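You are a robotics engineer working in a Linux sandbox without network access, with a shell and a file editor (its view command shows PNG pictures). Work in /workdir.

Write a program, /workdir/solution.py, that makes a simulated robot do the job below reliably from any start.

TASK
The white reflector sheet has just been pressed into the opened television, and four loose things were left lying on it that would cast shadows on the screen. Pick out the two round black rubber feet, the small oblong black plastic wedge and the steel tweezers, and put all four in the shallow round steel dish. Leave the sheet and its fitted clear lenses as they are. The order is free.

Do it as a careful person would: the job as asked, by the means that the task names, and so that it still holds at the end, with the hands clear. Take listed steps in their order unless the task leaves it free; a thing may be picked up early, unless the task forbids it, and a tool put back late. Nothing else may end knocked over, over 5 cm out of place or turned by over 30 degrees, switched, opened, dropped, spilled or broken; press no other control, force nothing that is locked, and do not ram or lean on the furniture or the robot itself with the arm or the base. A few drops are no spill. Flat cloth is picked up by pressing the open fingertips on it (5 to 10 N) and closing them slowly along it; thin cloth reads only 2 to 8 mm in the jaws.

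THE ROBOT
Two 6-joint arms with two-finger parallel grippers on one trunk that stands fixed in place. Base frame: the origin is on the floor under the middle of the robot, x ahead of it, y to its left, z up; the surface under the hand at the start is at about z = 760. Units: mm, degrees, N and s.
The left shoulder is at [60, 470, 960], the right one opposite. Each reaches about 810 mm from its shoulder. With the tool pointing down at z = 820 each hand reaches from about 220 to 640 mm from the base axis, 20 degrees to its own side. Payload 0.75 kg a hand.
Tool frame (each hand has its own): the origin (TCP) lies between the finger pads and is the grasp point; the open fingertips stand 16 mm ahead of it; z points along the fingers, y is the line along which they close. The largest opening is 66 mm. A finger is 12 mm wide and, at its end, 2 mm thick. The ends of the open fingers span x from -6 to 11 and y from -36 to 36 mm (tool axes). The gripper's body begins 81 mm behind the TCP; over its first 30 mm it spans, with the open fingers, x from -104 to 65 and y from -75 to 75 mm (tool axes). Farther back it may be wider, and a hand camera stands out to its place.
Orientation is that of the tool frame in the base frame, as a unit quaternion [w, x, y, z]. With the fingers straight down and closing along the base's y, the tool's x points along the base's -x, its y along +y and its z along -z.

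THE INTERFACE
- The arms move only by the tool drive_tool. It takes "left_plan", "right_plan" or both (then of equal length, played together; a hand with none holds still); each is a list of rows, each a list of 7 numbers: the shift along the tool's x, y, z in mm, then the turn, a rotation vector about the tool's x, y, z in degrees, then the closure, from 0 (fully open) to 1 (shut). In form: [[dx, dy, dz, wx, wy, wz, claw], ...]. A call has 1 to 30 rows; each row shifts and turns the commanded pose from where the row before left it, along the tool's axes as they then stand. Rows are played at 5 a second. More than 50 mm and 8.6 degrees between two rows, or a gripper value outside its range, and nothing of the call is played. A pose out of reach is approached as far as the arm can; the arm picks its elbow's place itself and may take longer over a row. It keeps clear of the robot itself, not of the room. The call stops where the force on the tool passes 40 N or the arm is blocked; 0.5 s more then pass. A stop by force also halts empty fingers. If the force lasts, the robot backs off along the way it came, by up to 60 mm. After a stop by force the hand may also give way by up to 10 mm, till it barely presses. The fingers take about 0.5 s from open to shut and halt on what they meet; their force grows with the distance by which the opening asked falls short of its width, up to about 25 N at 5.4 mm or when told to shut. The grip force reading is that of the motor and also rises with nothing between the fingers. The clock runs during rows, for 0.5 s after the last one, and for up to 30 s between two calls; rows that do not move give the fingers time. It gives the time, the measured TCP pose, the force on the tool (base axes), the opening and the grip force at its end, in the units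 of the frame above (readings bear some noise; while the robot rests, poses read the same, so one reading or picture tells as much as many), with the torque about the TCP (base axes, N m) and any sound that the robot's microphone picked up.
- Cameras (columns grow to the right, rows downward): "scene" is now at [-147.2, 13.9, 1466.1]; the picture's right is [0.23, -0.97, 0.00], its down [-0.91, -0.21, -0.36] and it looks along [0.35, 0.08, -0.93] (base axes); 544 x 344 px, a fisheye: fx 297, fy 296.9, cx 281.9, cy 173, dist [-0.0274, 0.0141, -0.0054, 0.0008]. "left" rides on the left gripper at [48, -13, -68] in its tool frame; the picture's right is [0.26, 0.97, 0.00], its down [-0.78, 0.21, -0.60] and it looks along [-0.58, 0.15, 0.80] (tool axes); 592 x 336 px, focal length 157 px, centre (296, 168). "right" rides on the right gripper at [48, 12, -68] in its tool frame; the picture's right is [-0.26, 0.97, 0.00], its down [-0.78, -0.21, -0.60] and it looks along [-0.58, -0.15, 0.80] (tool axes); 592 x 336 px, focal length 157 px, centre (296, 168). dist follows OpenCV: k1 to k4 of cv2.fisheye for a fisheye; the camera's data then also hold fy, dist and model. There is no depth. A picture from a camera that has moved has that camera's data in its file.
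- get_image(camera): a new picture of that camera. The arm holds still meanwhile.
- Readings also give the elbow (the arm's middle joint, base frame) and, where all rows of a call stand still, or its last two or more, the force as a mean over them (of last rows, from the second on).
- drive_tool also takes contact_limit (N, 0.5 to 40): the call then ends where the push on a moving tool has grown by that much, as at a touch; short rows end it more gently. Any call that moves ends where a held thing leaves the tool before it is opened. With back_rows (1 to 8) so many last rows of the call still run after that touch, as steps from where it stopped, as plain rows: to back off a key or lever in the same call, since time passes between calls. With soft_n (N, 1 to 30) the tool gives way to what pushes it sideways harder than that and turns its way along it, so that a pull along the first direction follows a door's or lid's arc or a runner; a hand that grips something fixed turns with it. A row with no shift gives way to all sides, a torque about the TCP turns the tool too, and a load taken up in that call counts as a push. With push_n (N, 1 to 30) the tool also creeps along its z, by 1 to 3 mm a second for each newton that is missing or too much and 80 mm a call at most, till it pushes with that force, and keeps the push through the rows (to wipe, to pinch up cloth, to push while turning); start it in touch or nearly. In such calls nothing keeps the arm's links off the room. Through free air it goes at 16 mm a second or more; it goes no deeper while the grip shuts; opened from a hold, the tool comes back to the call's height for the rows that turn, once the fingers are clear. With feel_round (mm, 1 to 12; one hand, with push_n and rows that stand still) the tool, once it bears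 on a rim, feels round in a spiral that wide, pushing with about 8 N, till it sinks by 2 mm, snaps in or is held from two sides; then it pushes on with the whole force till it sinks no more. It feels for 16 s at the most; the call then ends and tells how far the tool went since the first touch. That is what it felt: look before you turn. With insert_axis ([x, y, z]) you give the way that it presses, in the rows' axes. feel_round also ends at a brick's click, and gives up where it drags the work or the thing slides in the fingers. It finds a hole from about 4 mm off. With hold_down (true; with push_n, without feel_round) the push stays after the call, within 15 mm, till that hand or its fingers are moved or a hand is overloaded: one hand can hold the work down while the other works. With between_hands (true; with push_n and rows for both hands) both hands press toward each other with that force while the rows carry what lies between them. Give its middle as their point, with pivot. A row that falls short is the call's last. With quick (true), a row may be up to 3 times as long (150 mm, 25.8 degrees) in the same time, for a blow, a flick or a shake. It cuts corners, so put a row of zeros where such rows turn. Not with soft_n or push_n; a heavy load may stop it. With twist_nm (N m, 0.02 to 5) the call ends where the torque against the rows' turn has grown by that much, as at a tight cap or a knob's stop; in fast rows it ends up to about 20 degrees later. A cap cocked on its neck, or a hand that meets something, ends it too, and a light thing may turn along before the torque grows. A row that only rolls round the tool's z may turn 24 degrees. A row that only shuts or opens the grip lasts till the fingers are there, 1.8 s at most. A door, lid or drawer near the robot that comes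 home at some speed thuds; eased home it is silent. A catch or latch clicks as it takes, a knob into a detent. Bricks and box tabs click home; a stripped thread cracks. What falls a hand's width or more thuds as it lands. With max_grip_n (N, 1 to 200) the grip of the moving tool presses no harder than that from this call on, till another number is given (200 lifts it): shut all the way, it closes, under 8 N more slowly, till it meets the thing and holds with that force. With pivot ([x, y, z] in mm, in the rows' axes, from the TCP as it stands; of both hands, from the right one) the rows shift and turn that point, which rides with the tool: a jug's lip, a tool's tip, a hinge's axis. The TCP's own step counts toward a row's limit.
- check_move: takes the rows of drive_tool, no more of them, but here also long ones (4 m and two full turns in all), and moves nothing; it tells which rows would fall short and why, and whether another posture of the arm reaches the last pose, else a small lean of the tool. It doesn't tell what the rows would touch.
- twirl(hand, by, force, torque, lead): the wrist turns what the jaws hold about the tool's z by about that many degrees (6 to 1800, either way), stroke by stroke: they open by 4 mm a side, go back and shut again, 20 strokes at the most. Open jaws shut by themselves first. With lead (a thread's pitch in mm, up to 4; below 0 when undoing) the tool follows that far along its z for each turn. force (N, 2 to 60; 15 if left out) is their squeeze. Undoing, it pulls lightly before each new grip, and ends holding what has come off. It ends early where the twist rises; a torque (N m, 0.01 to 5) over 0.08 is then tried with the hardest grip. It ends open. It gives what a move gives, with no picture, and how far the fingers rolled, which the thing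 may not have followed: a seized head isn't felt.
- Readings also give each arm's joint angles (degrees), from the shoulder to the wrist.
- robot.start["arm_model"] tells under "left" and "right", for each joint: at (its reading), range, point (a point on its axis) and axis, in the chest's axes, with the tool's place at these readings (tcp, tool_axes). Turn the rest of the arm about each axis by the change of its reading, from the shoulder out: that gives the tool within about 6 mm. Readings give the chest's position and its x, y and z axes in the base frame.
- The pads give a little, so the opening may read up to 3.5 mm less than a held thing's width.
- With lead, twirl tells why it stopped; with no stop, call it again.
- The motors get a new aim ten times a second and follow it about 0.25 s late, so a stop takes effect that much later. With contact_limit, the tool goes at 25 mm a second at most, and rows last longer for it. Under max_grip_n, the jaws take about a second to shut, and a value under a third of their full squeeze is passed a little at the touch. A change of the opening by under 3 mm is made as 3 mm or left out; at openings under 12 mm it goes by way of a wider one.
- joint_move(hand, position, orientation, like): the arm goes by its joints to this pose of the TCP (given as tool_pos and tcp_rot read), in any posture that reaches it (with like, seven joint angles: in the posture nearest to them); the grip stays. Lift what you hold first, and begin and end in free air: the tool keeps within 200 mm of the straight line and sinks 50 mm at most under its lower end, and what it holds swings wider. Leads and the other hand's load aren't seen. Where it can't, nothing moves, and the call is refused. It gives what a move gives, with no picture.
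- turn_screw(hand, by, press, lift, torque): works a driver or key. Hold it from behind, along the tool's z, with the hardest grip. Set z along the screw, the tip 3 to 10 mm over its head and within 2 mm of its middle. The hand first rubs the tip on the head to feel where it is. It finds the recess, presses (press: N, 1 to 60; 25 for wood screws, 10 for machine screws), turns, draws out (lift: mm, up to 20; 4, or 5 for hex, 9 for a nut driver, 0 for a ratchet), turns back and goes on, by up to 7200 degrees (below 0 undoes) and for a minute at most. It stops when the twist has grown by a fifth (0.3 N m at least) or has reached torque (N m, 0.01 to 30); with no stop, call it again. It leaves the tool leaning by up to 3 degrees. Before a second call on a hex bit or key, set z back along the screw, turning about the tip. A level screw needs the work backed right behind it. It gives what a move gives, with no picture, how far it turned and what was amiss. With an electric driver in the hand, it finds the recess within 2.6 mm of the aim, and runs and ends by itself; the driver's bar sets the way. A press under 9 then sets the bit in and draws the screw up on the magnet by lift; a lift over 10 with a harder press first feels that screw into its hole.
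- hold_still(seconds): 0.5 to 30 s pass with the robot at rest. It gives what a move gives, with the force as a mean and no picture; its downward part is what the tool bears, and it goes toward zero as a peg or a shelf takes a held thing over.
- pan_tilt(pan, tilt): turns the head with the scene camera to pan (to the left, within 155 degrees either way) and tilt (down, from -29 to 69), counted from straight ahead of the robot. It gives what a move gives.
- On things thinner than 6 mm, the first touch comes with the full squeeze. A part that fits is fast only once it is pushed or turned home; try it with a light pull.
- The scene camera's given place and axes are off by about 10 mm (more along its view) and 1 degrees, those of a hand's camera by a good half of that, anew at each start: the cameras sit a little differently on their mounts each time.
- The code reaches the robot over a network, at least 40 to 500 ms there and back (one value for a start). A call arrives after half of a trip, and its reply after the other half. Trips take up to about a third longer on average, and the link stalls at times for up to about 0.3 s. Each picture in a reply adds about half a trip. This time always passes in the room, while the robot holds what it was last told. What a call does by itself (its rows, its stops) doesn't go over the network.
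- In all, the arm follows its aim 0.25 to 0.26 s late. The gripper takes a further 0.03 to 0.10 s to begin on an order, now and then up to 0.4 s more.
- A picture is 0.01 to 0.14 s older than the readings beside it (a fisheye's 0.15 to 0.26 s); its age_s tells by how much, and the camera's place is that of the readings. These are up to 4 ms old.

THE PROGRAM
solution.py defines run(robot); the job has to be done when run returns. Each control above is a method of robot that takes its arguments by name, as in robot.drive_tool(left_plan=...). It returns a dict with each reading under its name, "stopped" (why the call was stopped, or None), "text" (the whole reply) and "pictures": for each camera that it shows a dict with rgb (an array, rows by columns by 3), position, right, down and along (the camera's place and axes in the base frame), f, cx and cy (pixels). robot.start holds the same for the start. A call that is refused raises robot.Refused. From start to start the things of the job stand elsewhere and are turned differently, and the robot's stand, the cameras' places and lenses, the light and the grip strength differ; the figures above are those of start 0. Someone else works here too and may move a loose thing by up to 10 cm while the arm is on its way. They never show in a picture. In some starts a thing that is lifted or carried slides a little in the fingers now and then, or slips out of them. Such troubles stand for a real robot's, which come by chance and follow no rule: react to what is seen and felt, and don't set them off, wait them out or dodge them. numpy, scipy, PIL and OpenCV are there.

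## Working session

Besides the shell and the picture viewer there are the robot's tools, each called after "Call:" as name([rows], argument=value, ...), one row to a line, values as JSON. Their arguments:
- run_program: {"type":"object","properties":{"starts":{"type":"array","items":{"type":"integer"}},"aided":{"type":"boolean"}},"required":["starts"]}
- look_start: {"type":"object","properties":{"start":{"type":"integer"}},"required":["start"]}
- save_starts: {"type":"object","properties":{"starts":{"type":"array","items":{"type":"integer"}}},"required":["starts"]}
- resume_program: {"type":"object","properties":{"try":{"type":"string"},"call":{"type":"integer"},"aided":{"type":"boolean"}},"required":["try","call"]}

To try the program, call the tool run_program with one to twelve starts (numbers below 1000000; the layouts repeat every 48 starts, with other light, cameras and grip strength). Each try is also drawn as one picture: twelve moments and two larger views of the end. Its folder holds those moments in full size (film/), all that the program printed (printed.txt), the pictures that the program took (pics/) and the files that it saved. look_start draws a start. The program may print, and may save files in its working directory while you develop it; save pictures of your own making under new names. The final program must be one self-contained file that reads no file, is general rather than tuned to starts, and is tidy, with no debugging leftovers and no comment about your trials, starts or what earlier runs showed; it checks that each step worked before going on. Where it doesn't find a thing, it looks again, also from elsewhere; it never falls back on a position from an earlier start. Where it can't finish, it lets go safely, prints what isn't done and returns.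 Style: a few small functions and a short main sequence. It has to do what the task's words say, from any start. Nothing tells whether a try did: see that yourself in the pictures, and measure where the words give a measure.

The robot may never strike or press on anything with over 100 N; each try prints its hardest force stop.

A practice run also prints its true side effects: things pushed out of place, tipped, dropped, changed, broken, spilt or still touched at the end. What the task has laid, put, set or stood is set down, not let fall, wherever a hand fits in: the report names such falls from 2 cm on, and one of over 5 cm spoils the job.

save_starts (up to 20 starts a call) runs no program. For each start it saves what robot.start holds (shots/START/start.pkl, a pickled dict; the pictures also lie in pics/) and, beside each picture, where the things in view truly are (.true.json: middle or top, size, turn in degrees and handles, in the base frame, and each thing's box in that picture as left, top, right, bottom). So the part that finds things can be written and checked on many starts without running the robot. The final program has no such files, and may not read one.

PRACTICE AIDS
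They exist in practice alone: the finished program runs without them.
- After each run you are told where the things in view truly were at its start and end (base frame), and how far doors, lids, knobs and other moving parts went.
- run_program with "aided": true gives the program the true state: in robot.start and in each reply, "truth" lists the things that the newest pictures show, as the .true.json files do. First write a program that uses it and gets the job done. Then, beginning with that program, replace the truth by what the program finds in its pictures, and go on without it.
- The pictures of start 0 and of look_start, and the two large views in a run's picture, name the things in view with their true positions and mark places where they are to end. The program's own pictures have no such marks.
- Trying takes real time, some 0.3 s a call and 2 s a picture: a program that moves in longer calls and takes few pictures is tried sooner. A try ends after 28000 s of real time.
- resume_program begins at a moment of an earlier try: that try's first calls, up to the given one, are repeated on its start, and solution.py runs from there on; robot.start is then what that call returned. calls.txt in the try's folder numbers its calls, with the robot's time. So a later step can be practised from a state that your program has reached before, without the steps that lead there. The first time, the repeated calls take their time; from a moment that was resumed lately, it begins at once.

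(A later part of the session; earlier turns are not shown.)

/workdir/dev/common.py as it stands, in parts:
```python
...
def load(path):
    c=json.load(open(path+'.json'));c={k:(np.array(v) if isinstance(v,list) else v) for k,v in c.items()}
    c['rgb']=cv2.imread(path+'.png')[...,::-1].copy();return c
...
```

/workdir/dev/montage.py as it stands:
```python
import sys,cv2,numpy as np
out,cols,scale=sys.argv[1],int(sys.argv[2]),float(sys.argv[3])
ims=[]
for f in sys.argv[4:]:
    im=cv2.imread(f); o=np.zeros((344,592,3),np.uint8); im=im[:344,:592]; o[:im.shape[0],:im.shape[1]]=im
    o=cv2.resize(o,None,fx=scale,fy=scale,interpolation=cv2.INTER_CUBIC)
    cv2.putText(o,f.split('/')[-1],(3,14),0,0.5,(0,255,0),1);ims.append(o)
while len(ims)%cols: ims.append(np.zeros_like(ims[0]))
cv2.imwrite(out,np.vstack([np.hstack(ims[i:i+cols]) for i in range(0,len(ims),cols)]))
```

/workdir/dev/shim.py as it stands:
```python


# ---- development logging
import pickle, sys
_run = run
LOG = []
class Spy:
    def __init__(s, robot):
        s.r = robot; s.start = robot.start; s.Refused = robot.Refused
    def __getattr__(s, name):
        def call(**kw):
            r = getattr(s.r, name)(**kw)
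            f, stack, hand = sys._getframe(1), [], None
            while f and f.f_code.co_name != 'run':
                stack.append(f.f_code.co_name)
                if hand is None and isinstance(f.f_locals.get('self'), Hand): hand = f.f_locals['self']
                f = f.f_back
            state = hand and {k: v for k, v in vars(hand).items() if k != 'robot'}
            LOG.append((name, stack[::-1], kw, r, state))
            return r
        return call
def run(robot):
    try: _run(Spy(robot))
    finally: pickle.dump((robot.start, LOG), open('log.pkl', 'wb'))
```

Call:
run_program(starts=[0,1,2,3,4,14], aided=true)

```text
start 0: the program crashed; ended at 547 s after 475 calls; force stops 0; side effects: none; picture: runs/007_start0/film.png
truly, at the start (base frame, mm): black plastic wedge middle [441.0, 0.0, 777.0], turned -83.0 degrees; steel screw dish middle [464.0, -274.0, 774.0], turned 51.0 degrees; rubber foot middle [449.0, 49.0, 776.0], turned -91.0 degrees; rubber foot middle [450.0, 90.0, 775.0], turned -89.0 degrees; steel tweezers middle [439.0, 142.0, 773.0], turned -4.0 degrees; sprung leg of the steel tweezers middle [438.0, 142.0, 776.0], turned to 3.4 degrees (shut 0.0, open 4.0); white reflector sheet middle [451.0, 249.0, 782.0], its own corners [[251.0, 598.0, 809.0], [251.0, -98.0, 809.0], [652.0, -98.0, 808.0], [652.0, 598.0, 808.0]], 100% lying open; opened television middle [450.0, 248.0, 788.0], turned -90.0 degrees; red probe of the LED tester middle [600.0, -223.0, 766.0], turned -98.0 degrees; black probe of the LED tester middle [630.0, -223.0, 766.0], turned -98.0 degrees; heart pattern blanket middle [635.0, 143.0, 761.0], its own corners [[260.0, 633.0, 761.0], [260.0, -315.0, 761.0], [1010.0, -315.0, 761.0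], [1010.0, 482.0, 761.0]], 100% lying open
truly, at the end (base frame, mm): black plastic wedge middle [460.0, -305.0, 770.0], turned -143.0 degrees; steel screw dish middle [449.0, -290.0, 774.0], turned 62.0 degrees; rubber foot middle [459.0, -274.0, 770.0], turned -107.0 degrees; rubber foot middle [430.0, -279.0, 770.0], turned -107.0 degrees; steel tweezers middle [473.0, -280.0, 781.0], turned 24.0 degrees; sprung leg of the steel tweezers middle [472.0, -280.0, 785.0], turned to 3.4 degrees (shut 0.0, open 4.0); white reflector sheet middle [450.0, 249.0, 782.0], its own corners [[251.0, 598.0, 809.0], [250.0, -98.0, 810.0], [650.0, -98.0, 808.0], [651.0, 597.0, 808.0]], 100% lying open; opened television middle [450.0, 249.0, 788.0], turned -90.0 degrees; black lead of the multimeter middle [399.0, 638.0, 746.0]; red probe of the LED tester middle [599.0, -222.0, 766.0], turned -98.0 degrees; red lead of the multimeter middle [439.0, 639.0, 758.0]; black probe of the LED tester middle [629.0, -223.0, 766.0], turned -98.0 degrees
truly, parts that move: sprung leg of the steel tweezers turns from 0 (shut) to 4 (open) degrees: 3.4 at the start, 2.9 to 3.6 on the way, 3.4 at the end; top drawer of the chest slides from 0 (shut) to 380 (open) mm: 0 at the start, 0 to 0 on the way, 0 at the end
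dish 0.67 [ 465. -276.] 3.0
dish 0.46 [ 466. -275.] 0.0
dish 0.72 [ 464. -276.] 3.0
dish 0.48 [ 466. -275.] 0.0
dish 0.74 [ 464. -275.] 3.0
dish 0.37 [ 465. -275.] 3.0
dish 0.82 [ 462. -277.] 3.0
dish 0.36 [ 462. -278.] 3.0
dish 0.82 [ 459. -280.] 3.0
dish 0.37 [ 459. -280.] 3.0
the foot did not come down in the dish
dish 0.75 [ 461. -281.] 3.0
dish 0.37 [ 461. -281.] 3.0
dish 0.81 [ 459. -283.] 3.0
dish 0.37 [ 461. -283.] 0.0
dish 0.81 [ 457. -284.] 3.0
dish 0.37 [ 456. -285.] 3.0
the foot did not come down in the dish
dish 0.75 [ 454. -287.] 3.0
dish 0.37 [ 454. -286.] 3.0
dish 0.8 [ 452. -289.] 3.0
dish 0.38 [ 453. -289.] 3.0
dish 0.79 [ 452. -290.] 3.0
dish 0.39 [ 452. -289.] 3.0
the foot did not come down in the dish
dish 0.73 [ 452. -290.] 6.0
dish 0.42 [ 452. -291.] 3.0
dish 0.64 [ 447. -293.] 6.0
dish 0.55 [ 450. -292.] 0.0
['wedge', 'foot', 'foot', 'tweezers']
Traceback (most recent call last):
  File "solution.py", line 617, in run
    finally: pickle.dump((robot.start, LOG), open('log.pkl', 'wb'))
             ~~~~~~~~~~~^^^^^^^^^^^^^^^^^^^^^^^^^^^^^^^^^^^^^^^^^^^
_pickle.PicklingError: Can't pickle <class '<run_path>.Grasp'>: import of module '<run_path>' failed

start 1: the program crashed; ended at 393 s after 316 calls; force stops 0; side effects: none; picture: runs/007_start1/film.png
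truly, at the start (base frame, mm): black plastic wedge middle [441.0, -50.0, 776.0], turned -82.0 degrees; steel screw dish middle [431.0, -352.0, 774.0], turned -123.0 degrees; rubber foot middle [450.0, -1.0, 776.0], turned -90.0 degrees; rubber foot middle [450.0, 40.0, 775.0], turned -89.0 degrees; steel tweezers middle [439.0, 92.0, 773.0], turned -4.0 degrees; sprung leg of the steel tweezers middle [438.0, 92.0, 776.0], turned to 3.4 degrees (shut 0.0, open 4.0); white reflector sheet middle [451.0, 199.0, 782.0], its own corners [[251.0, 548.0, 809.0], [251.0, -148.0, 809.0], [652.0, -148.0, 808.0], [652.0, 548.0, 808.0]], 100% lying open; opened television middle [450.0, 198.0, 788.0], turned -90.0 degrees; red probe of the LED tester middle [600.0, -273.0, 766.0], turned -98.0 degrees; heart pattern blanket middle [635.0, 93.0, 761.0], its own corners [[260.0, 583.0, 761.0], [260.0, -365.0, 761.0], [1010.0, -365.0, 761.0], [1010.0, 432.0, 761.0]], 100% lying open; black probe of the LED tester middle [630.0, -273.0, 766.0], turned -98.0 degrees
truly, at the end (base frame, mm): black plastic wedge middle [420.0, -378.0, 770.0], turned -160.0 degrees; steel screw dish middle [419.0, -356.0, 774.0], turned -125.0 degrees; rubber foot middle [430.0, -344.0, 770.0], turned -118.0 degrees; rubber foot middle [398.0, -374.0, 770.0], turned 45.0 degrees; steel tweezers middle [446.0, -349.0, 784.0], turned 19.0 degrees; sprung leg of the steel tweezers middle [446.0, -349.0, 787.0], turned to 3.4 degrees (shut 0.0, open 4.0); white reflector sheet middle [451.0, 200.0, 782.0], its own corners [[251.0, 549.0, 808.0], [250.0, -147.0, 809.0], [651.0, -148.0, 808.0], [652.0, 548.0, 808.0]], 100% lying open; opened television middle [450.0, 198.0, 788.0], turned -90.0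 degrees; black lead of the multimeter middle [399.0, 588.0, 746.0]; red probe of the multimeter middle [423.0, 604.0, 764.0], turned 0.0 degrees; red lead of the multimeter middle [439.0, 589.0, 758.0]; red probe of the LED tester middle [600.0, -273.0, 766.0], turned -98.0 degrees; black probe of the LED tester middle [630.0, -273.0, 766.0], turned -98.0 degrees
truly, parts that move: sprung leg of the steel tweezers turns from 0 (shut) to 4 (open) degrees: 3.4 at the start, 3.3 to 3.4 on the way, 3.4 at the end; top drawer of the chest slides from 0 (shut) to 380 (open) mm: 0 at the start, 0 to 0 on the way, 0 at the end
dish 0.67 [ 431. -351.] 3.0
dish 0.59 [ 433. -351.] 0.0
dish 0.75 [ 426. -350.] 0.0
dish 0.55 [ 429. -350.] -3.0
dish 0.77 [ 421. -353.] 0.0
dish 0.35 [ 427. -356.] -3.0
dish 0.79 [ 420. -353.] 0.0
dish 0.39 [ 425. -357.] -3.0
dish 0.79 [ 418. -355.] 0.0
dish 0.33 [ 424. -359.] -3.0
the foot did not come down in the dish
dish 0.79 [ 417. -356.] 0.0
dish 0.38 [ 422. -360.] -3.0
the right arm stopped: stopped in row 4 (right hand): the held thing left the tool; the commanded pose is now the measured one
dish 0.75 [ 415. -357.] 3.0
dish 0.57 [ 420. -358.] 0.0
['wedge', 'foot', 'tweezers']
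Traceback (most recent call last):
  File "solution.py", line 617, in run
    finally: pickle.dump((robot.start, LOG), open('log.pkl', 'wb'))
             ~~~~~~~~~~~^^^^^^^^^^^^^^^^^^^^^^^^^^^^^^^^^^^^^^^^^^^
_pickle.PicklingError: Can't pickle <class '<run_path>.Grasp'>: import of module '<run_path>' failed

start 2: the program crashed; ended at 1093 s after 901 calls; force stops 0; side effects: screw dish was pushed out of place; reflector sheet is still touched; picture: runs/007_start2/film.png
truly, at the start (base frame, mm): black plastic wedge middle [442.0, -50.0, 777.0], turned -82.0 degrees; steel screw dish middle [366.0, -301.0, 774.0], turned -99.0 degrees; rubber foot middle [450.0, 0.0, 776.0], turned -90.0 degrees; rubber foot middle [450.0, 40.0, 775.0], turned -88.0 degrees; steel tweezers middle [439.0, 92.0, 773.0], turned -4.0 degrees; red probe of the LED tester middle [600.0, -272.0, 766.0], turned -98.0 degrees; black probe of the LED tester middle [630.0, -272.0, 766.0], turned -98.0 degrees; sprung leg of the steel tweezers middle [438.0, 92.0, 776.0], turned to 3.4 degrees (shut 0.0, open 4.0); white reflector sheet middle [451.0, 199.0, 782.0], its own corners [[251.0, 548.0, 809.0], [251.0, -148.0, 809.0], [652.0, -148.0, 808.0], [652.0, 548.0, 808.0]], 100% lying open; opened television middle [450.0, 198.0, 788.0], turned -90.0 degrees
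truly, at the end (base frame, mm): steel screw dish middle [275.0, -317.0, 774.0], turned -86.0 degrees; rubber foot middle [283.0, -299.0, 770.0], turned -96.0 degrees; rubber foot middle [469.0, 207.0, 777.0], turned -109.0 degrees; steel tweezers middle [444.0, 87.0, 773.0], turned -3.0 degrees; sprung leg of the steel tweezers middle [444.0, 87.0, 776.0], turned to 3.4 degrees (shut 0.0, open 4.0); white reflector sheet middle [452.0, 198.0, 782.0], its own corners [[251.0, 546.0, 809.0], [253.0, -150.0, 808.0], [654.0, -148.0, 809.0], [652.0, 547.0, 808.0]], 100% lying open; opened television middle [450.0, 198.0, 788.0], turned -90.0 degrees; heart pattern blanket middle [635.0, 93.0, 761.0], its own corners [[260.0, 583.0, 761.0], [269.0, -360.0, 761.0], [1009.0, -365.0, 761.0], [1010.0, 432.0, 761.0]], 100% lying open; red probe of the LED tester middle [600.0, -272.0, 766.0], turned -98.0 degrees; black probe of the LED tester middle [629.0, -272.0, 766.0], turned -99.0 degrees; black lead of the multimeter middle [399.0, 588.0, 746.0]; red probe of the multimeter middle [422.0, 604.0, 764.0], turned 0.0 degrees; red lead of the multimeter middle [439.0, 590.0, 758.0]; black stand foot of the television middle [714.0, 329.0, 768.0], turned -164.0 degrees
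truly, parts that move: sprung leg of the steel tweezers turns from 0 (shut) to 4 (open) degrees: 3.4 at the start, 3.4 to 3.4 on the way, 3.4 at the end; top drawer of the chest slides from 0 (shut) to 380 (open) mm: 0 at the start, 0 to 0 on the way, 0 at the end; second drawer of the chest slides from 0 (shut) to 380 (open) mm: 0 at the start, 0 to 0 on the way, 0 at the end
h 0.35 [ 357. -322.] 0.0
the foot did not come down in the dish
dish 0.68 [ 354. -308.] 0.0
dish 0.33 [ 355. -318.] 0.0
dish 0.71 [ 354. -306.] 0.0
dish 0.35 [ 356. -320.] 0.0
dish 0.7 [ 354. -305.] 0.0
dish 0.37 [ 355. -317.] 0.0
the foot did not come down in the dish
dish 0.67 [ 353. -302.] 0.0
dish 0.29 [ 355. -312.] 0.0
dish 0.69 [ 353. -297.] 0.0
dish 0.33 [ 354. -306.] 0.0
dish 0.76 [ 349. -297.] 0.0
dish 0.36 [ 350. -307.] -3.0
the foot did not come down in the dish
dish 0.7 [ 344. -298.] 0.0
dish 0.38 [ 343. -308.] 0.0
dish 0.73 [ 339. -299.] 0.0
dish 0.37 [ 340. -309.] 0.0
dish 0.74 [ 336. -300.] 0.0
dish 0.33 [ 337. -310.] -3.0
the foot did not come down in the dish
dish 0.69 [ 332. -302.] 0.0
dish 0.33 [ 333. -313.] 0.0
dish 0.72 [ 328. -303.] 0.0
dish 0.33 [ 329. -314.] 0.0
dish 0.72 [ 325. -303.] -3.0
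dish 0.32 [ 325. -315.] 0.0
the foot did not come down in the dish
dish 0.68 [ 321. -304.] 0.0
dish 0.3 [ 322. -315.] 0.0
dish 0.69 [ 318. -304.] 0.0
dish 0.3 [ 320. -316.] -3.0
dish 0.71 [ 315. -306.] 0.0
dish 0.31 [ 315. -318.] 0.0
the foot did not come down in the dish
dish 0.7 [ 311. -306.] 0.0
dish 0.31 [ 315. -315.] -3.0
dish 0.7 [ 309. -308.] 0.0
dish 0.33 [ 309. -320.] 0.0
dish 0.69 [ 306. -310.] 0.0
dish 0.32 [ 309. -321.] -3.0
the foot did not come down in the dish
dish 0.68 [ 303. -312.] 0.0
dish 0.32 [ 303. -323.] 0.0
dish 0.68 [ 299. -312.] 0.0
dish 0.32 [ 297. -330.] 3.0
dish 0.67 [ 296. -314.] 0.0
dish 0.33 [ 296. -325.] 0.0
the foot did not come down in the dish
dish 0.67 [ 293. -314.] 0.0
dish 0.34 [ 293. -325.] 0.0
dish 0.7 [ 289. -313.] 0.0
dish 0.33 [ 290. -325.] 0.0
dish 0.69 [ 285. -314.] 0.0
dish 0.3 [ 285. -326.] 0.0
the foot did not come down in the dish
dish 0.66 [ 283. -314.] -3.0
dish 0.3 [ 282. -329.] 0.0
dish 0.67 [ 282. -315.] 0.0
dish 0.29 [ 291. -329.] 0.0
dish 0.65 [ 278. -314.] -3.0
dish 0.3 [ 275. -332.] 3.0
the foot did not come down in the dish
the foot is not where it was
['wedge', 'foot']
Traceback (most recent call last):
  File "solution.py", line 617, in run
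    finally: pickle.dump((robot.start, LOG), open('log.pkl', 'wb'))
             ~~~~~~~~~~~^^^^^^^^^^^^^^^^^^^^^^^^^^^^^^^^^^^^^^^^^^^
_pickle.PicklingError: Can't pickle <class '<run_path>.Grasp'>: import of module '<run_path>' failed

start 3: the program crashed; ended at 405 s after 318 calls; force stops 0; side effects: tweezers was dropped, not set down; steel tweezers was let fall 6 cm into its place; picture: runs/007_start3/film.png
truly, at the start (base frame, mm): black plastic wedge middle [441.0, -50.0, 777.0], turned -83.0 degrees; steel screw dish middle [439.0, -335.0, 774.0], turned 61.0 degrees; rubber foot middle [450.0, 0.0, 776.0], turned -90.0 degrees; rubber foot middle [450.0, 40.0, 775.0], turned -87.0 degrees; steel tweezers middle [439.0, 92.0, 773.0], turned -4.0 degrees; sprung leg of the steel tweezers middle [438.0, 92.0, 776.0], turned to 3.4 degrees (shut 0.0, open 4.0); red probe of the LED tester middle [600.0, -272.0, 766.0], turned -98.0 degrees; white reflector sheet middle [451.0, 199.0, 782.0], its own corners [[251.0, 548.0, 809.0], [251.0, -148.0, 809.0], [652.0, -148.0, 808.0], [652.0, 548.0, 808.0]], 100% lying open; opened television middle [450.0, 198.0, 788.0], turned -90.0 degrees; black probe of the LED tester middle [630.0, -272.0, 766.0], turned -98.0 degrees
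truly, at the end (base frame, mm): black plastic wedge middle [434.0, -360.0, 770.0], turned -161.0 degrees; steel screw dish middle [432.0, -338.0, 774.0], turned 61.0 degrees; rubber foot middle [447.0, -328.0, 770.0], turned -122.0 degrees; rubber foot middle [430.0, -310.0, 770.0], turned -136.0 degrees; steel tweezers middle [459.0, -334.0, 782.0], turned 19.0 degrees; sprung leg of the steel tweezers middle [458.0, -334.0, 785.0], turned to 3.4 degrees (shut 0.0, open 4.0); white reflector sheet middle [451.0, 199.0, 782.0], its own corners [[251.0, 548.0, 809.0], [251.0, -147.0, 810.0], [651.0, -148.0, 808.0], [652.0, 548.0, 808.0]], 100% lying open; opened television middle [450.0, 199.0, 788.0], turned -90.0 degrees; black lead of the multimeter middle [399.0, 588.0, 746.0]; red lead of the multimeter middle [439.0, 590.0, 758.0]; red probe of the LED tester middle [600.0, -272.0, 766.0], turned -98.0 degrees; black probe of the LED tester middle [629.0, -272.0, 766.0], turned -98.0 degrees
truly, parts that move: sprung leg of the steel tweezers turns from 0 (shut) to 4 (open) degrees: 3.4 at the start, 3.2 to 3.6 on the way, 3.4 at the end; top drawer of the chest slides from 0 (shut) to 380 (open) mm: 0 at the start, 0 to 0 on the way, 0 at the end; second drawer of the chest slides from 0 (shut) to 380 (open) mm: 0 at the start, 0 to 0 on the way, 0 at the end
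dish 0.65 [ 441. -333.] 0.0
dish 0.54 [ 441. -333.] 0.0
dish 0.69 [ 438. -334.] 0.0
dish 0.55 [ 441. -332.] -3.0
dish 0.76 [ 437. -334.] 0.0
dish 0.34 [ 439. -330.] -3.0
dish 0.74 [ 436. -335.] 3.0
dish 0.35 [ 436. -331.] 0.0
dish 0.74 [ 436. -335.] 0.0
dish 0.34 [ 434. -332.] 0.0
the foot did not come down in the dish
the right arm stopped: stopped in row 14 (right hand): the held thing left the tool; the commanded pose is now the measured one
the tweezers is not in the right hand 0.0
dish 0.61 [ 434. -337.] 0.0
dish 0.41 [ 434. -333.] 0.0
['wedge', 'foot', 'tweezers']
Traceback (most recent call last):
  File "solution.py", line 617, in run
    finally: pickle.dump((robot.start, LOG), open('log.pkl', 'wb'))
             ~~~~~~~~~~~^^^^^^^^^^^^^^^^^^^^^^^^^^^^^^^^^^^^^^^^^^^
_pickle.PicklingError: Can't pickle <class '<run_path>.Grasp'>: import of module '<run_path>' failed

start 4: the program crashed; ended at 1214 s after 1032 calls; force stops 0; side effects: screw dish was pushed out of place; picture: runs/007_start4/film.png
truly, at the start (base frame, mm): black plastic wedge middle [442.0, 0.0, 776.0], turned -81.0 degrees; steel screw dish middle [386.0, -211.0, 774.0], turned 116.0 degrees; rubber foot middle [450.0, 50.0, 776.0], turned -89.0 degrees; rubber foot middle [450.0, 90.0, 775.0], turned -89.0 degrees; steel tweezers middle [439.0, 142.0, 773.0], turned -4.0 degrees; white reflector sheet middle [451.0, 249.0, 782.0], its own corners [[251.0, 598.0, 809.0], [251.0, -98.0, 809.0], [652.0, -98.0, 808.0], [652.0, 598.0, 808.0]], 100% lying open; opened television middle [450.0, 248.0, 788.0], turned -90.0 degrees; sprung leg of the steel tweezers middle [438.0, 142.0, 776.0], turned to 3.4 degrees (shut 0.0, open 4.0); red probe of the LED tester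 middle [600.0, -223.0, 766.0], turned -98.0 degrees; heart pattern blanket middle [635.0, 143.0, 761.0], its own corners [[260.0, 633.0, 761.0], [260.0, -315.0, 761.0], [1010.0, -315.0, 761.0], [1010.0, 482.0, 761.0]], 100% lying open; black probe of the LED tester middle [630.0, -223.0, 766.0], turned -98.0 degrees
truly, at the end (base frame, mm): black plastic wedge middle [439.0, -6.0, 776.0], turned -105.0 degrees; steel screw dish middle [302.0, -255.0, 774.0], turned 100.0 degrees; rubber foot middle [451.0, 49.0, 776.0], turned -88.0 degrees; rubber foot middle [448.0, 92.0, 775.0], turned -77.0 degrees; steel tweezers middle [440.0, 141.0, 773.0], turned -5.0 degrees; sprung leg of the steel tweezers middle [440.0, 141.0, 776.0], turned to 3.4 degrees (shut 0.0, open 4.0); heart pattern blanket middle [635.0, 143.0, 761.0], its own corners [[260.0, 633.0, 761.0], [260.0, -315.0, 761.0], [1010.0, -315.0, 761.0], [1010.0, 482.0, 761.0]], 100% lying open; white reflector sheet middle [451.0, 248.0, 782.0], its own corners [[251.0, 597.0, 808.0], [252.0, -99.0, 809.0], [652.0, -99.0, 808.0], [652.0, 597.0, 809.0]], 100% lying open; opened television middle [450.0, 249.0, 788.0], turned -90.0 degrees; red probe of the LED tester middle [600.0, -223.0, 766.0], turned -98.0 degrees; black probe of the LED tester middle [630.0, -223.0, 766.0], turned -98.0 degrees; black lead of the LED tester middle [641.0, 229.0, 764.0]; red lead of the LED tester middle [631.0, 244.0, 764.0]; black lead of the multimeter middle [399.0, 638.0, 746.0]; red lead of the multimeter middle [439.0, 639.0, 758.0]
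truly, parts that move: sprung leg of the steel tweezers turns from 0 (shut) to 4 (open) degrees: 3.4 at the start, 3.3 to 3.4 on the way, 3.4 at the end; top drawer of the chest slides from 0 (shut) to 380 (open) mm: 0 at the start, 0 to 0 on the way, 0 at the end
0
dish 0.64 [ 368. -226.] 9.0
dish 0.35 [ 362. -222.] 6.0
the wedge did not come down in the dish
dish 0.57 [ 366. -227.] 6.0
dish 0.34 [ 361. -224.] 6.0
dish 0.66 [ 363. -229.] 9.0
dish 0.35 [ 358. -225.] 6.0
dish 0.66 [ 361. -230.] 6.0
dish 0.33 [ 356. -226.] 6.0
the wedge did not come down in the dish
dish 0.61 [ 359. -231.] 6.0
dish 0.34 [ 353. -228.] 6.0
dish 0.66 [ 355. -232.] 6.0
dish 0.36 [ 351. -229.] 6.0
dish 0.64 [ 354. -233.] 6.0
dish 0.34 [ 349. -230.] 6.0
the wedge did not come down in the dish
dish 0.59 [ 351. -234.] 6.0
dish 0.35 [ 346. -231.] 6.0
dish 0.63 [ 349. -236.] 6.0
dish 0.36 [ 344. -232.] 6.0
dish 0.64 [ 347. -237.] 6.0
dish 0.35 [ 342. -234.] 6.0
the wedge did not come down in the dish
dish 0.6 [ 345. -238.] 6.0
dish 0.37 [ 340. -234.] 6.0
dish 0.66 [ 343. -239.] 6.0
dish 0.35 [ 337. -235.] 6.0
dish 0.66 [ 341. -240.] 9.0
dish 0.35 [ 336. -236.] 6.0
the wedge did not come down in the dish
dish 0.63 [ 340. -241.] 6.0
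dish 0.34 [ 333. -237.] 6.0
dish 0.67 [ 337. -243.] 9.0
dish 0.36 [ 331. -238.] 6.0
dish 0.66 [ 335. -244.] 9.0
dish 0.37 [ 329. -239.] 6.0
the wedge did not come down in the dish
dish 0.62 [ 333. -245.] 6.0
dish 0.32 [ 328. -240.] 3.0
dish 0.66 [ 331. -246.] 6.0
dish 0.33 [ 326. -242.] 6.0
dish 0.67 [ 329. -247.] 6.0
dish 0.34 [ 323. -244.] 6.0
the wedge did not come down in the dish
dish 0.66 [ 327. -248.] 6.0
dish 0.35 [ 321. -244.] 6.0
dish 0.65 [ 324. -249.] 6.0
dish 0.37 [ 318. -245.] 6.0
dish 0.65 [ 321. -251.] 9.0
dish 0.37 [ 316. -246.] 6.0
the wedge did not come down in the dish
dish 0.61 [ 319. -251.] 6.0
dish 0.38 [ 314. -248.] 6.0
dish 0.62 [ 317. -252.] 6.0
dish 0.37 [ 312. -248.] 6.0
dish 0.62 [ 315. -254.] 9.0
dish 0.37 [ 310. -249.] 6.0
the wedge did not come down in the dish
dish 0.62 [ 313. -254.] 6.0
dish 0.38 [ 308. -251.] 6.0
dish 0.62 [ 311. -255.] 6.0
dish 0.37 [ 306. -251.] 6.0
dish 0.62 [ 310. -256.] 6.0
dish 0.36 [ 305. -252.] 6.0
the wedge did not come down in the dish
[]
Traceback (most recent call last):
  File "solution.py", line 617, in run
    finally: pickle.dump((robot.start, LOG), open('log.pkl', 'wb'))
             ~~~~~~~~~~~^^^^^^^^^^^^^^^^^^^^^^^^^^^^^^^^^^^^^^^^^^^
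_pickle.PicklingError: Can't pickle <class '<run_path>.Grasp'>: import of module '<run_path>' failed

start 14: the program crashed; ended at 504 s after 416 calls; force stops 1, the hardest at 40 N; side effects: reflector sheet was pushed out of place; picture: runs/007_start14/film.png
truly, at the start (base frame, mm): black plastic wedge middle [491.0, 50.0, 777.0], turned -84.0 degrees; steel screw dish middle [479.0, -139.0, 774.0], turned -96.0 degrees; rubber foot middle [500.0, 140.0, 775.0], turned -89.0 degrees; steel tweezers middle [489.0, 192.0, 773.0], turned -4.0 degrees; sprung leg of the steel tweezers middle [488.0, 192.0, 776.0], turned to 3.4 degrees (shut 0.0, open 4.0); white reflector sheet middle [501.0, 299.0, 782.0], its own corners [[301.0, 648.0, 809.0], [301.0, -48.0, 809.0], [702.0, -48.0, 808.0], [702.0, 648.0, 808.0]], 100% lying open; opened television middle [500.0, 298.0, 788.0], turned -90.0 degrees
truly, at the end (base frame, mm): black plastic wedge middle [463.0, -165.0, 771.0], turned 42.0 degrees; steel screw dish middle [457.0, -155.0, 774.0], turned -100.0 degrees; sprung leg of the steel tweezers middle [489.0, 73.0, 801.0], turned to 3.6 degrees (shut 0.0, open 4.0); heart pattern blanket middle [685.0, 193.0, 761.0], its own corners [[310.0, 683.0, 761.0], [310.0, -265.0, 761.0], [1060.0, -265.0, 761.0], [1060.0, 532.0, 761.0]], 100% lying open; white reflector sheet middle [497.0, 240.0, 797.0], its own corners [[302.0, 591.0, 808.0], [291.0, -103.0, 846.0], [701.0, -106.0, 830.0], [700.0, 586.0, 808.0]], 100% lying open; opened television middle [500.0, 299.0, 788.0], turned -90.0 degrees; red probe of the LED tester middle [650.0, -172.0, 766.0], turned -98.0 degrees; black probe of the LED tester middle [680.0, -172.0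, 766.0], turned -98.0 degrees
truly, parts that move: sprung leg of the steel tweezers turns from 0 (shut) to 4 (open) degrees: 3.4 at the start, 2.4 to 3.6 on the way, 3.6 at the end; top drawer of the chest slides from 0 (shut) to 380 (open) mm: 0 at the start, 0 to 0 on the way, 0 at the end
dish 0.62 [ 479. -140.] 3.0
dish 0.45 [ 484. -144.] 0.0
dish 0.61 [ 476. -144.] 3.0
dish 0.55 [ 480. -147.] 0.0
dish 0.64 [ 475. -149.] 3.0
dish 0.4 [ 478. -154.] 0.0
dish 0.53 [ 470. -151.] 6.0
dish 0.34 [ 480. -164.] 3.0
dish 0.6 [ 466. -152.] 6.0
dish 0.3 [ 475. -164.] 3.0
dish 0.58 [ 462. -153.] 6.0
dish 0.35 [ 471. -166.] 3.0
the tweezers did not come down in the dish
the foot is not where it was
the foot is not where it was
the foot is not where it was
['wedge', 'foot', 'foot']
Traceback (most recent call last):
  File "solution.py", line 617, in run
    finally: pickle.dump((robot.start, LOG), open('log.pkl', 'wb'))
             ~~~~~~~~~~~^^^^^^^^^^^^^^^^^^^^^^^^^^^^^^^^^^^^^^^^^^^
_pickle.PicklingError: Can't pickle <class '<run_path>.Grasp'>: import of module '<run_path>' failed
```

```bash
cd /workdir; sed -i "s/if k != 'robot'}/if k not in ('robot', 'taken')}/" dev/shim.py; grep -n -i -E 'stopp|force' runs/007_start14/calls.txt | cut -c1-220 | head; sed -n '330,420p' runs/007_start14/calls.txt | cut -c1-110 | grep -n -v drive_tool | head -30; head -c 600 runs/007_start14/calls.txt; ls runs/007_start14/pics | grep png | tail -32 | tr '\n' ' '; ls runs/007_start3/pics | grep png | tail -32 | tr '\n' ' '
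```

```text
8:337 407.5 s get_image
10:339 410.7 s get_image
12:341 414.0 s get_image
14:343 415.2 s get_image
20:349 420.1 s get_image
26:355 426.6 s get_image
42:371 446.0 s get_image
44:373 448.8 s get_image
46:375 451.9 s get_image
48:377 453.1 s get_image
53:382 457.1 s get_image
59:388 464.5 s get_image
75:404 483.6 s get_image
77:406 486.6 s get_image
79:408 490.2 s get_image
81:410 493.4 s get_image
83:412 497.0 s get_image
85:414 500.2 s get_image
87:416 503.8 s get_image
1 1.4 s pan_tilt
2 3.4 s drive_tool
3 5.6 s drive_tool
4 5.7 s get_image
5 9.0 s drive_tool
6 9.2 s get_image
7 10.4 s drive_tool
8 10.5 s get_image
9 12.0 s drive_tool
10 12.2 s get_image
11 13.4 s drive_tool
12 13.6 s get_image
13 15.1 s drive_tool
14 15.2 s get_image
15 18.8 s drive_tool
16 18.9 s get_image
17 22.1 s drive_tool
18 22.2 s get_image
19 23.6 s drive_tool
20 23.7 s get_image
21 25.2 s drive_tool
22 25.3 s get_image
23 26.6 s drive_tool
24 26.7 s get_image
25 28.1 s drive_tool
26 28.2 s get_image
27 30.8 s drive_tool
28 30.9 s get_image
29 32.0 s drive_tool
30 32.1 s get_image
3284_left.png 301_left.png 303_scene.png 305_right.png 307_right.png 312_right.png 317_right.png 323_right.png 334_right.png 338_right.png 348_right.png 352_right.png 364_right.png 376_right.png 379_scene.png 381_left.png 383_left.png 389_left.png 395_left.png 412_left.png 414_scene.png 416_left.png 418_left.png 423_left.png 429_left.png 446_left.png 448_scene.png 450_left.png 452_scene.png 454_left.png 456_scene.png 458_left.png 214_right.png 221_scene.png 223_left.png 225_left.png 227_left.png 229_left.png 231_left.png 233_left.png 236_left.png 241_left.png 247_left.png 265_left.png 267_scene.png 269_left.png 271_left.png 276_left.png 283_left.png 301_left.png 303_scene.png 305_right.png 307_right.png 312_right.png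 319_right.png 326_scene.png 328_right.png 330_right.png 333_right.png 339_right.png 345_right.png 350_right.png 354_right.png 356_scene.png 
```

```bash
cd /workdir; P=runs/007_start14/pics; python3 dev/montage.py dev/m.png 3 1 $P/{323,334,338,348,364,376}_right.png $P/379_scene.png $P/{381,395}_left.png; P=runs/007_start3/pics; python3 dev/montage.py dev/m1.png 3 1 $P/301_left.png $P/303_scene.png $P/{319}_right.png $P/326_scene.png $P/{328,345,350,354}_right.png $P/356_scene.png 2>/dev/null || python3 dev/montage.py dev/m1.png 3 1 $P/301_left.png $P/303_scene.png $P/319_right.png $P/326_scene.png $P/{328,345,350,354}_right.png $P/356_scene.png
```

```text
(no output)
```

View /workdir/dev/m.png

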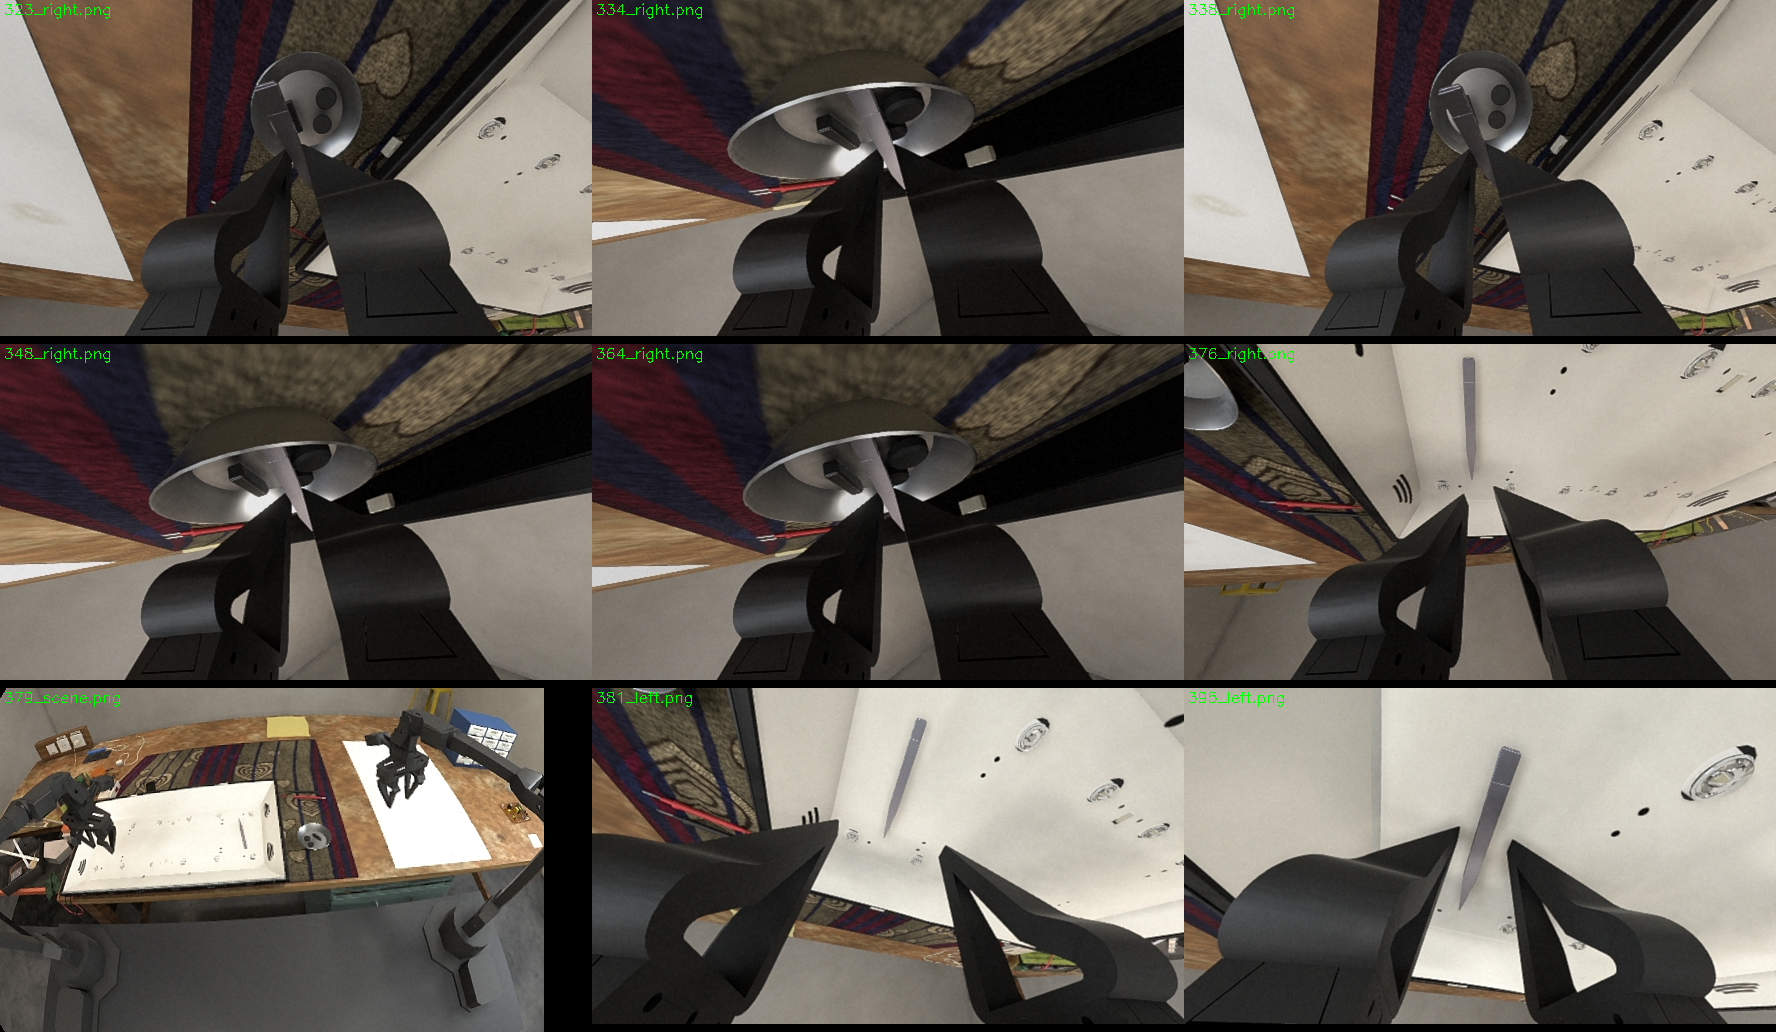

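View /workdir/dev/m1.png

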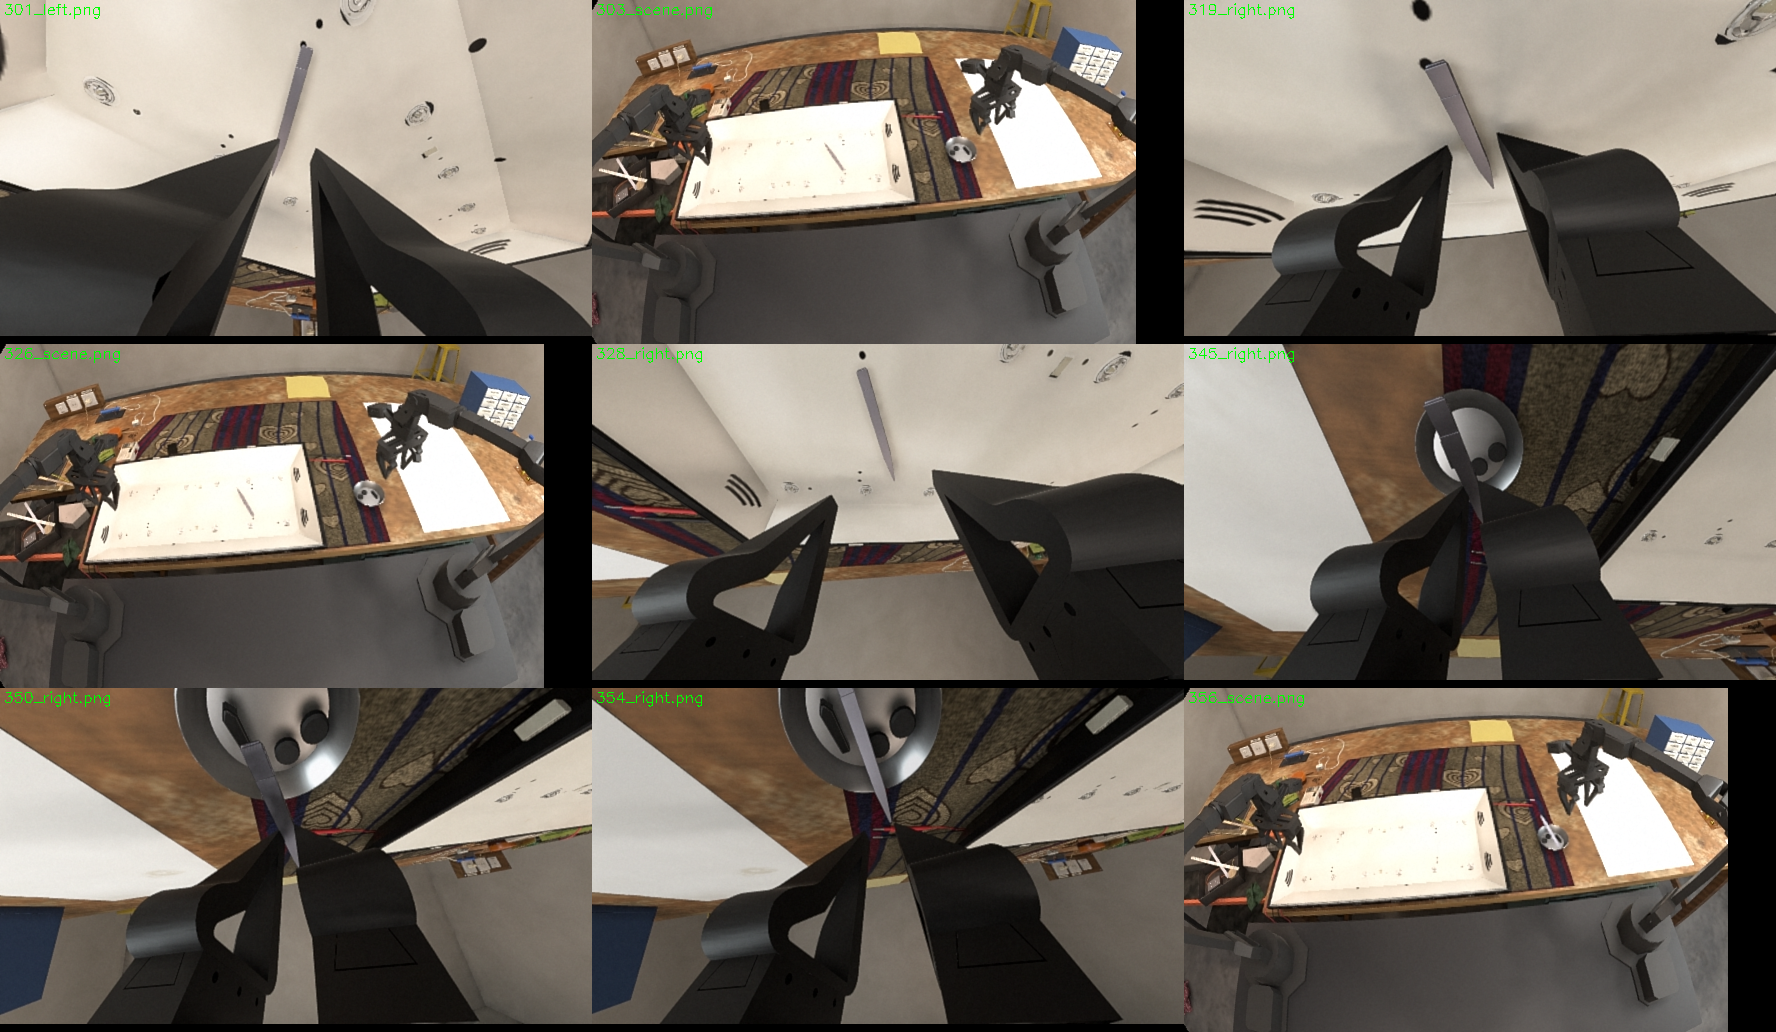

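```bash
cd /workdir; P=runs/007_start14/pics; python3 dev/montage.py dev/m.png 3 1 $P/{412,416,423,429,446}_left.png $P/{414,448}_scene.png $P/301_left.png $P/317_right.png; sed -n '338,372p' runs/007_start14/calls.txt | tr '\n' ';'; for f in 389 395 412 423 429 446; do python3 -c "
import json;d=json.load(open('$P/${f}_left.json'));print($f,d['position'],d['along'])"; done; ls runs/007_start14/film
```

```text
338 410.6 s drive_tool;339 410.7 s get_image;340 413.8 s drive_tool;341 414.0 s get_image;342 415.1 s drive_tool;343 415.2 s get_image;344 416.6 s drive_tool;345 417.5 s drive_tool;346 418.3 s drive_tool;347 419.1 s drive_tool;348 419.9 s drive_tool;349 420.1 s get_image;350 421.2 s drive_tool;351 422.0 s drive_tool;352 423.8 s drive_tool;353 425.6 s drive_tool;354 426.4 s drive_tool;355 426.6 s get_image;356 428.3 s drive_tool;357 429.9 s drive_tool;358 431.1 s drive_tool;359 432.7 s drive_tool;360 433.6 s drive_tool;361 434.5 s drive_tool;362 435.3 s drive_tool;363 436.1 s drive_tool;364 437.0 s drive_tool;365 438.9 s drive_tool;366 440.7 s drive_tool;367 441.6 s drive_tool;368 443.0 s drive_tool;369 444.6 s drive_tool;370 445.8 s drive_tool;371 446.0 s get_image;372 448.6 s drive_tool;389 [428.7, 51.8, 874.5] [0.6155, 0.1423, -0.7753]
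395 [430.0, 49.9, 858.5] [0.6156, 0.1477, -0.774]
412 [430.5, 74.8, 935.9] [0.4027, 0.4562, -0.7936]
423 [412.7, 75.6, 869.4] [0.5666, 0.4557, -0.6865]
429 [413.8, 73.5, 849.5] [0.5649, 0.4555, -0.6881]
446 [416.5, 27.0, 925.0] [0.5846, 0.4296, -0.6882]
00_0s.png
01_25s.png
02_58s.png
03_95s.png
04_128s.png
05_170s.png
06_228s.png
07_288s.png
08_387s.png
09_433s.png
10_487s.png
11_504s.png
```

View /workdir/dev/m.png

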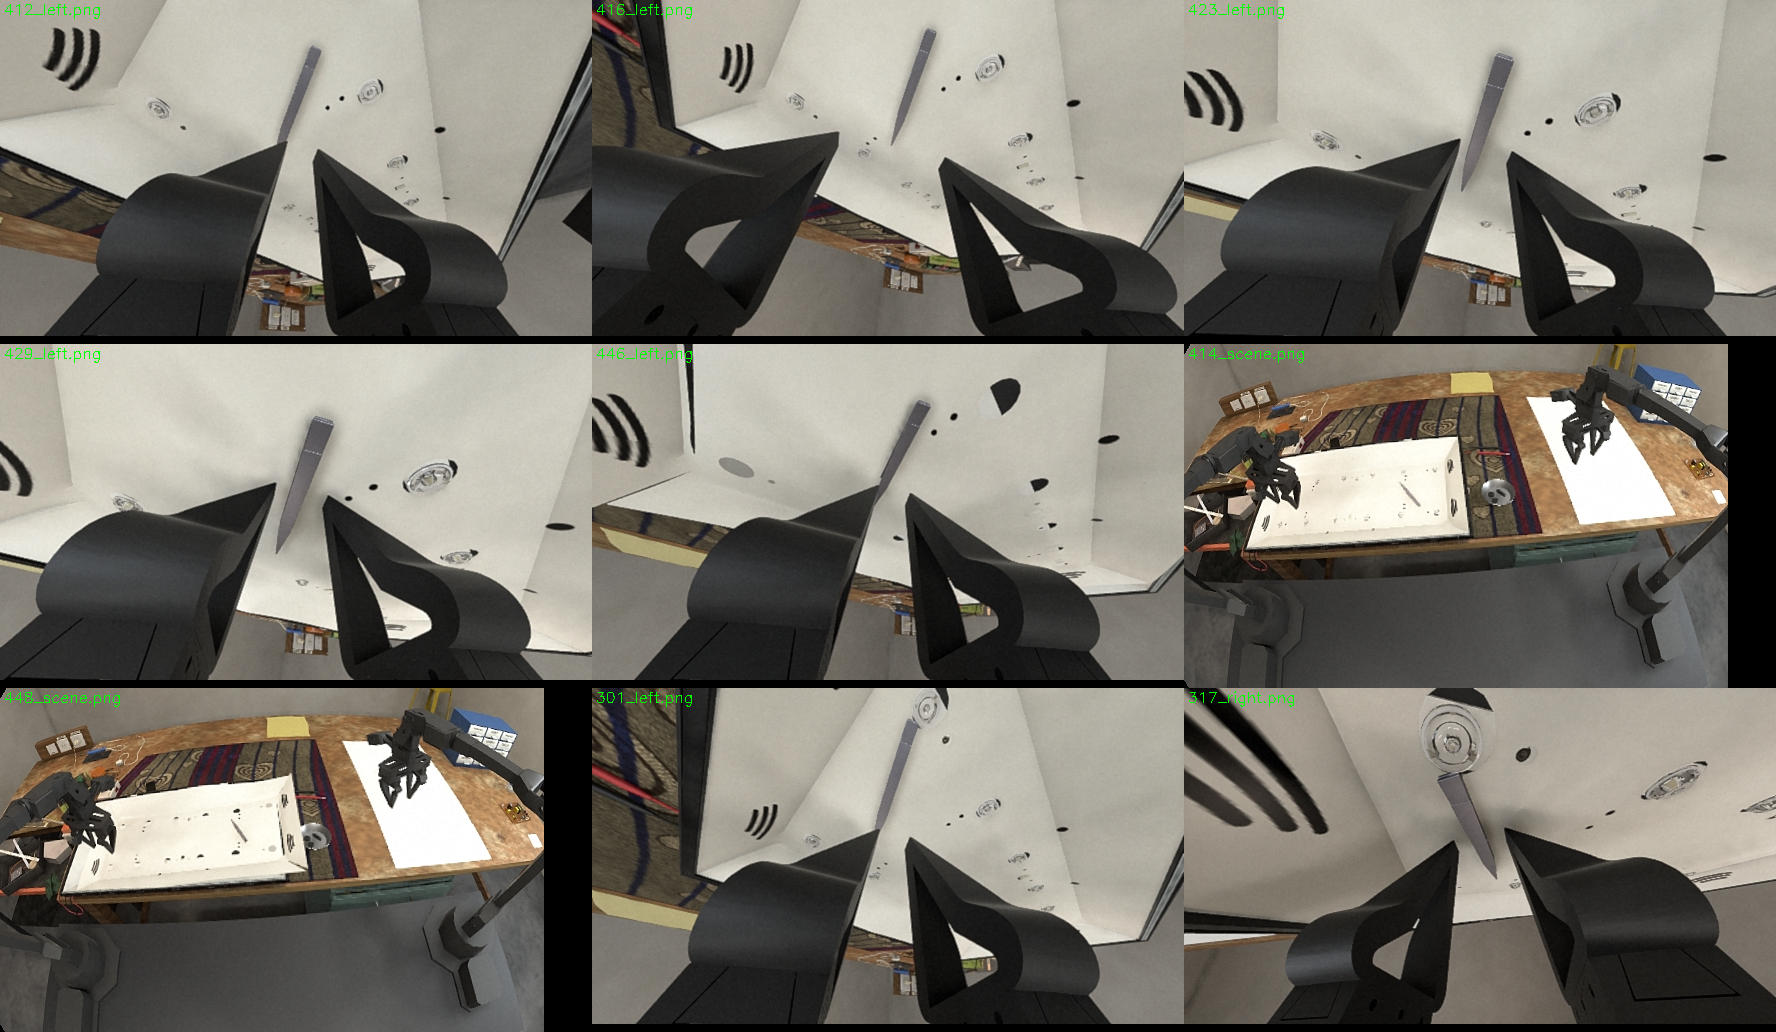

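```bash
cd /workdir; cat > solution.py <<'E'
import numpy as np
from scipy.spatial.transform import Rotation as Rot
np.set_printoptions(precision=1,suppress=True,linewidth=200)
def run(robot):
    h='left'
    def show(tag,r):
        print(tag,r[h+'_tool_pos'],r[h+'_force'],r[h+'_ft_torque'],r[h+'_finger_gap'],r[h+'_finger_force'],r['stopped'],[ (t['name'][:8],t['centre']) for t in r.get('truth',[]) if 'reflector' in t['name'] or t['name']=='steel tweezers'])
    r=robot.start;show('start',r)
    q=r[h+'_tcp_rot'];R=Rot.from_quat([*q[1:],q[0]]).as_matrix();print(R)
    show('close',robot.drive_tool(left_plan=[[0]*6+[1]]*4));robot.get_image(camera=h)
    for k in range(6):
        show('up',robot.drive_tool(left_plan=[[*map(float,R.T@[0,0,15]),0,0,0,1]]));r=robot.get_image(camera=h)
        print([ (t['name'][:8],t['centre']) for t in r.get('truth',[]) if 'reflector' in t['name'] or t['name']=='steel tweezers'])
E
```

```text
(no output)
```

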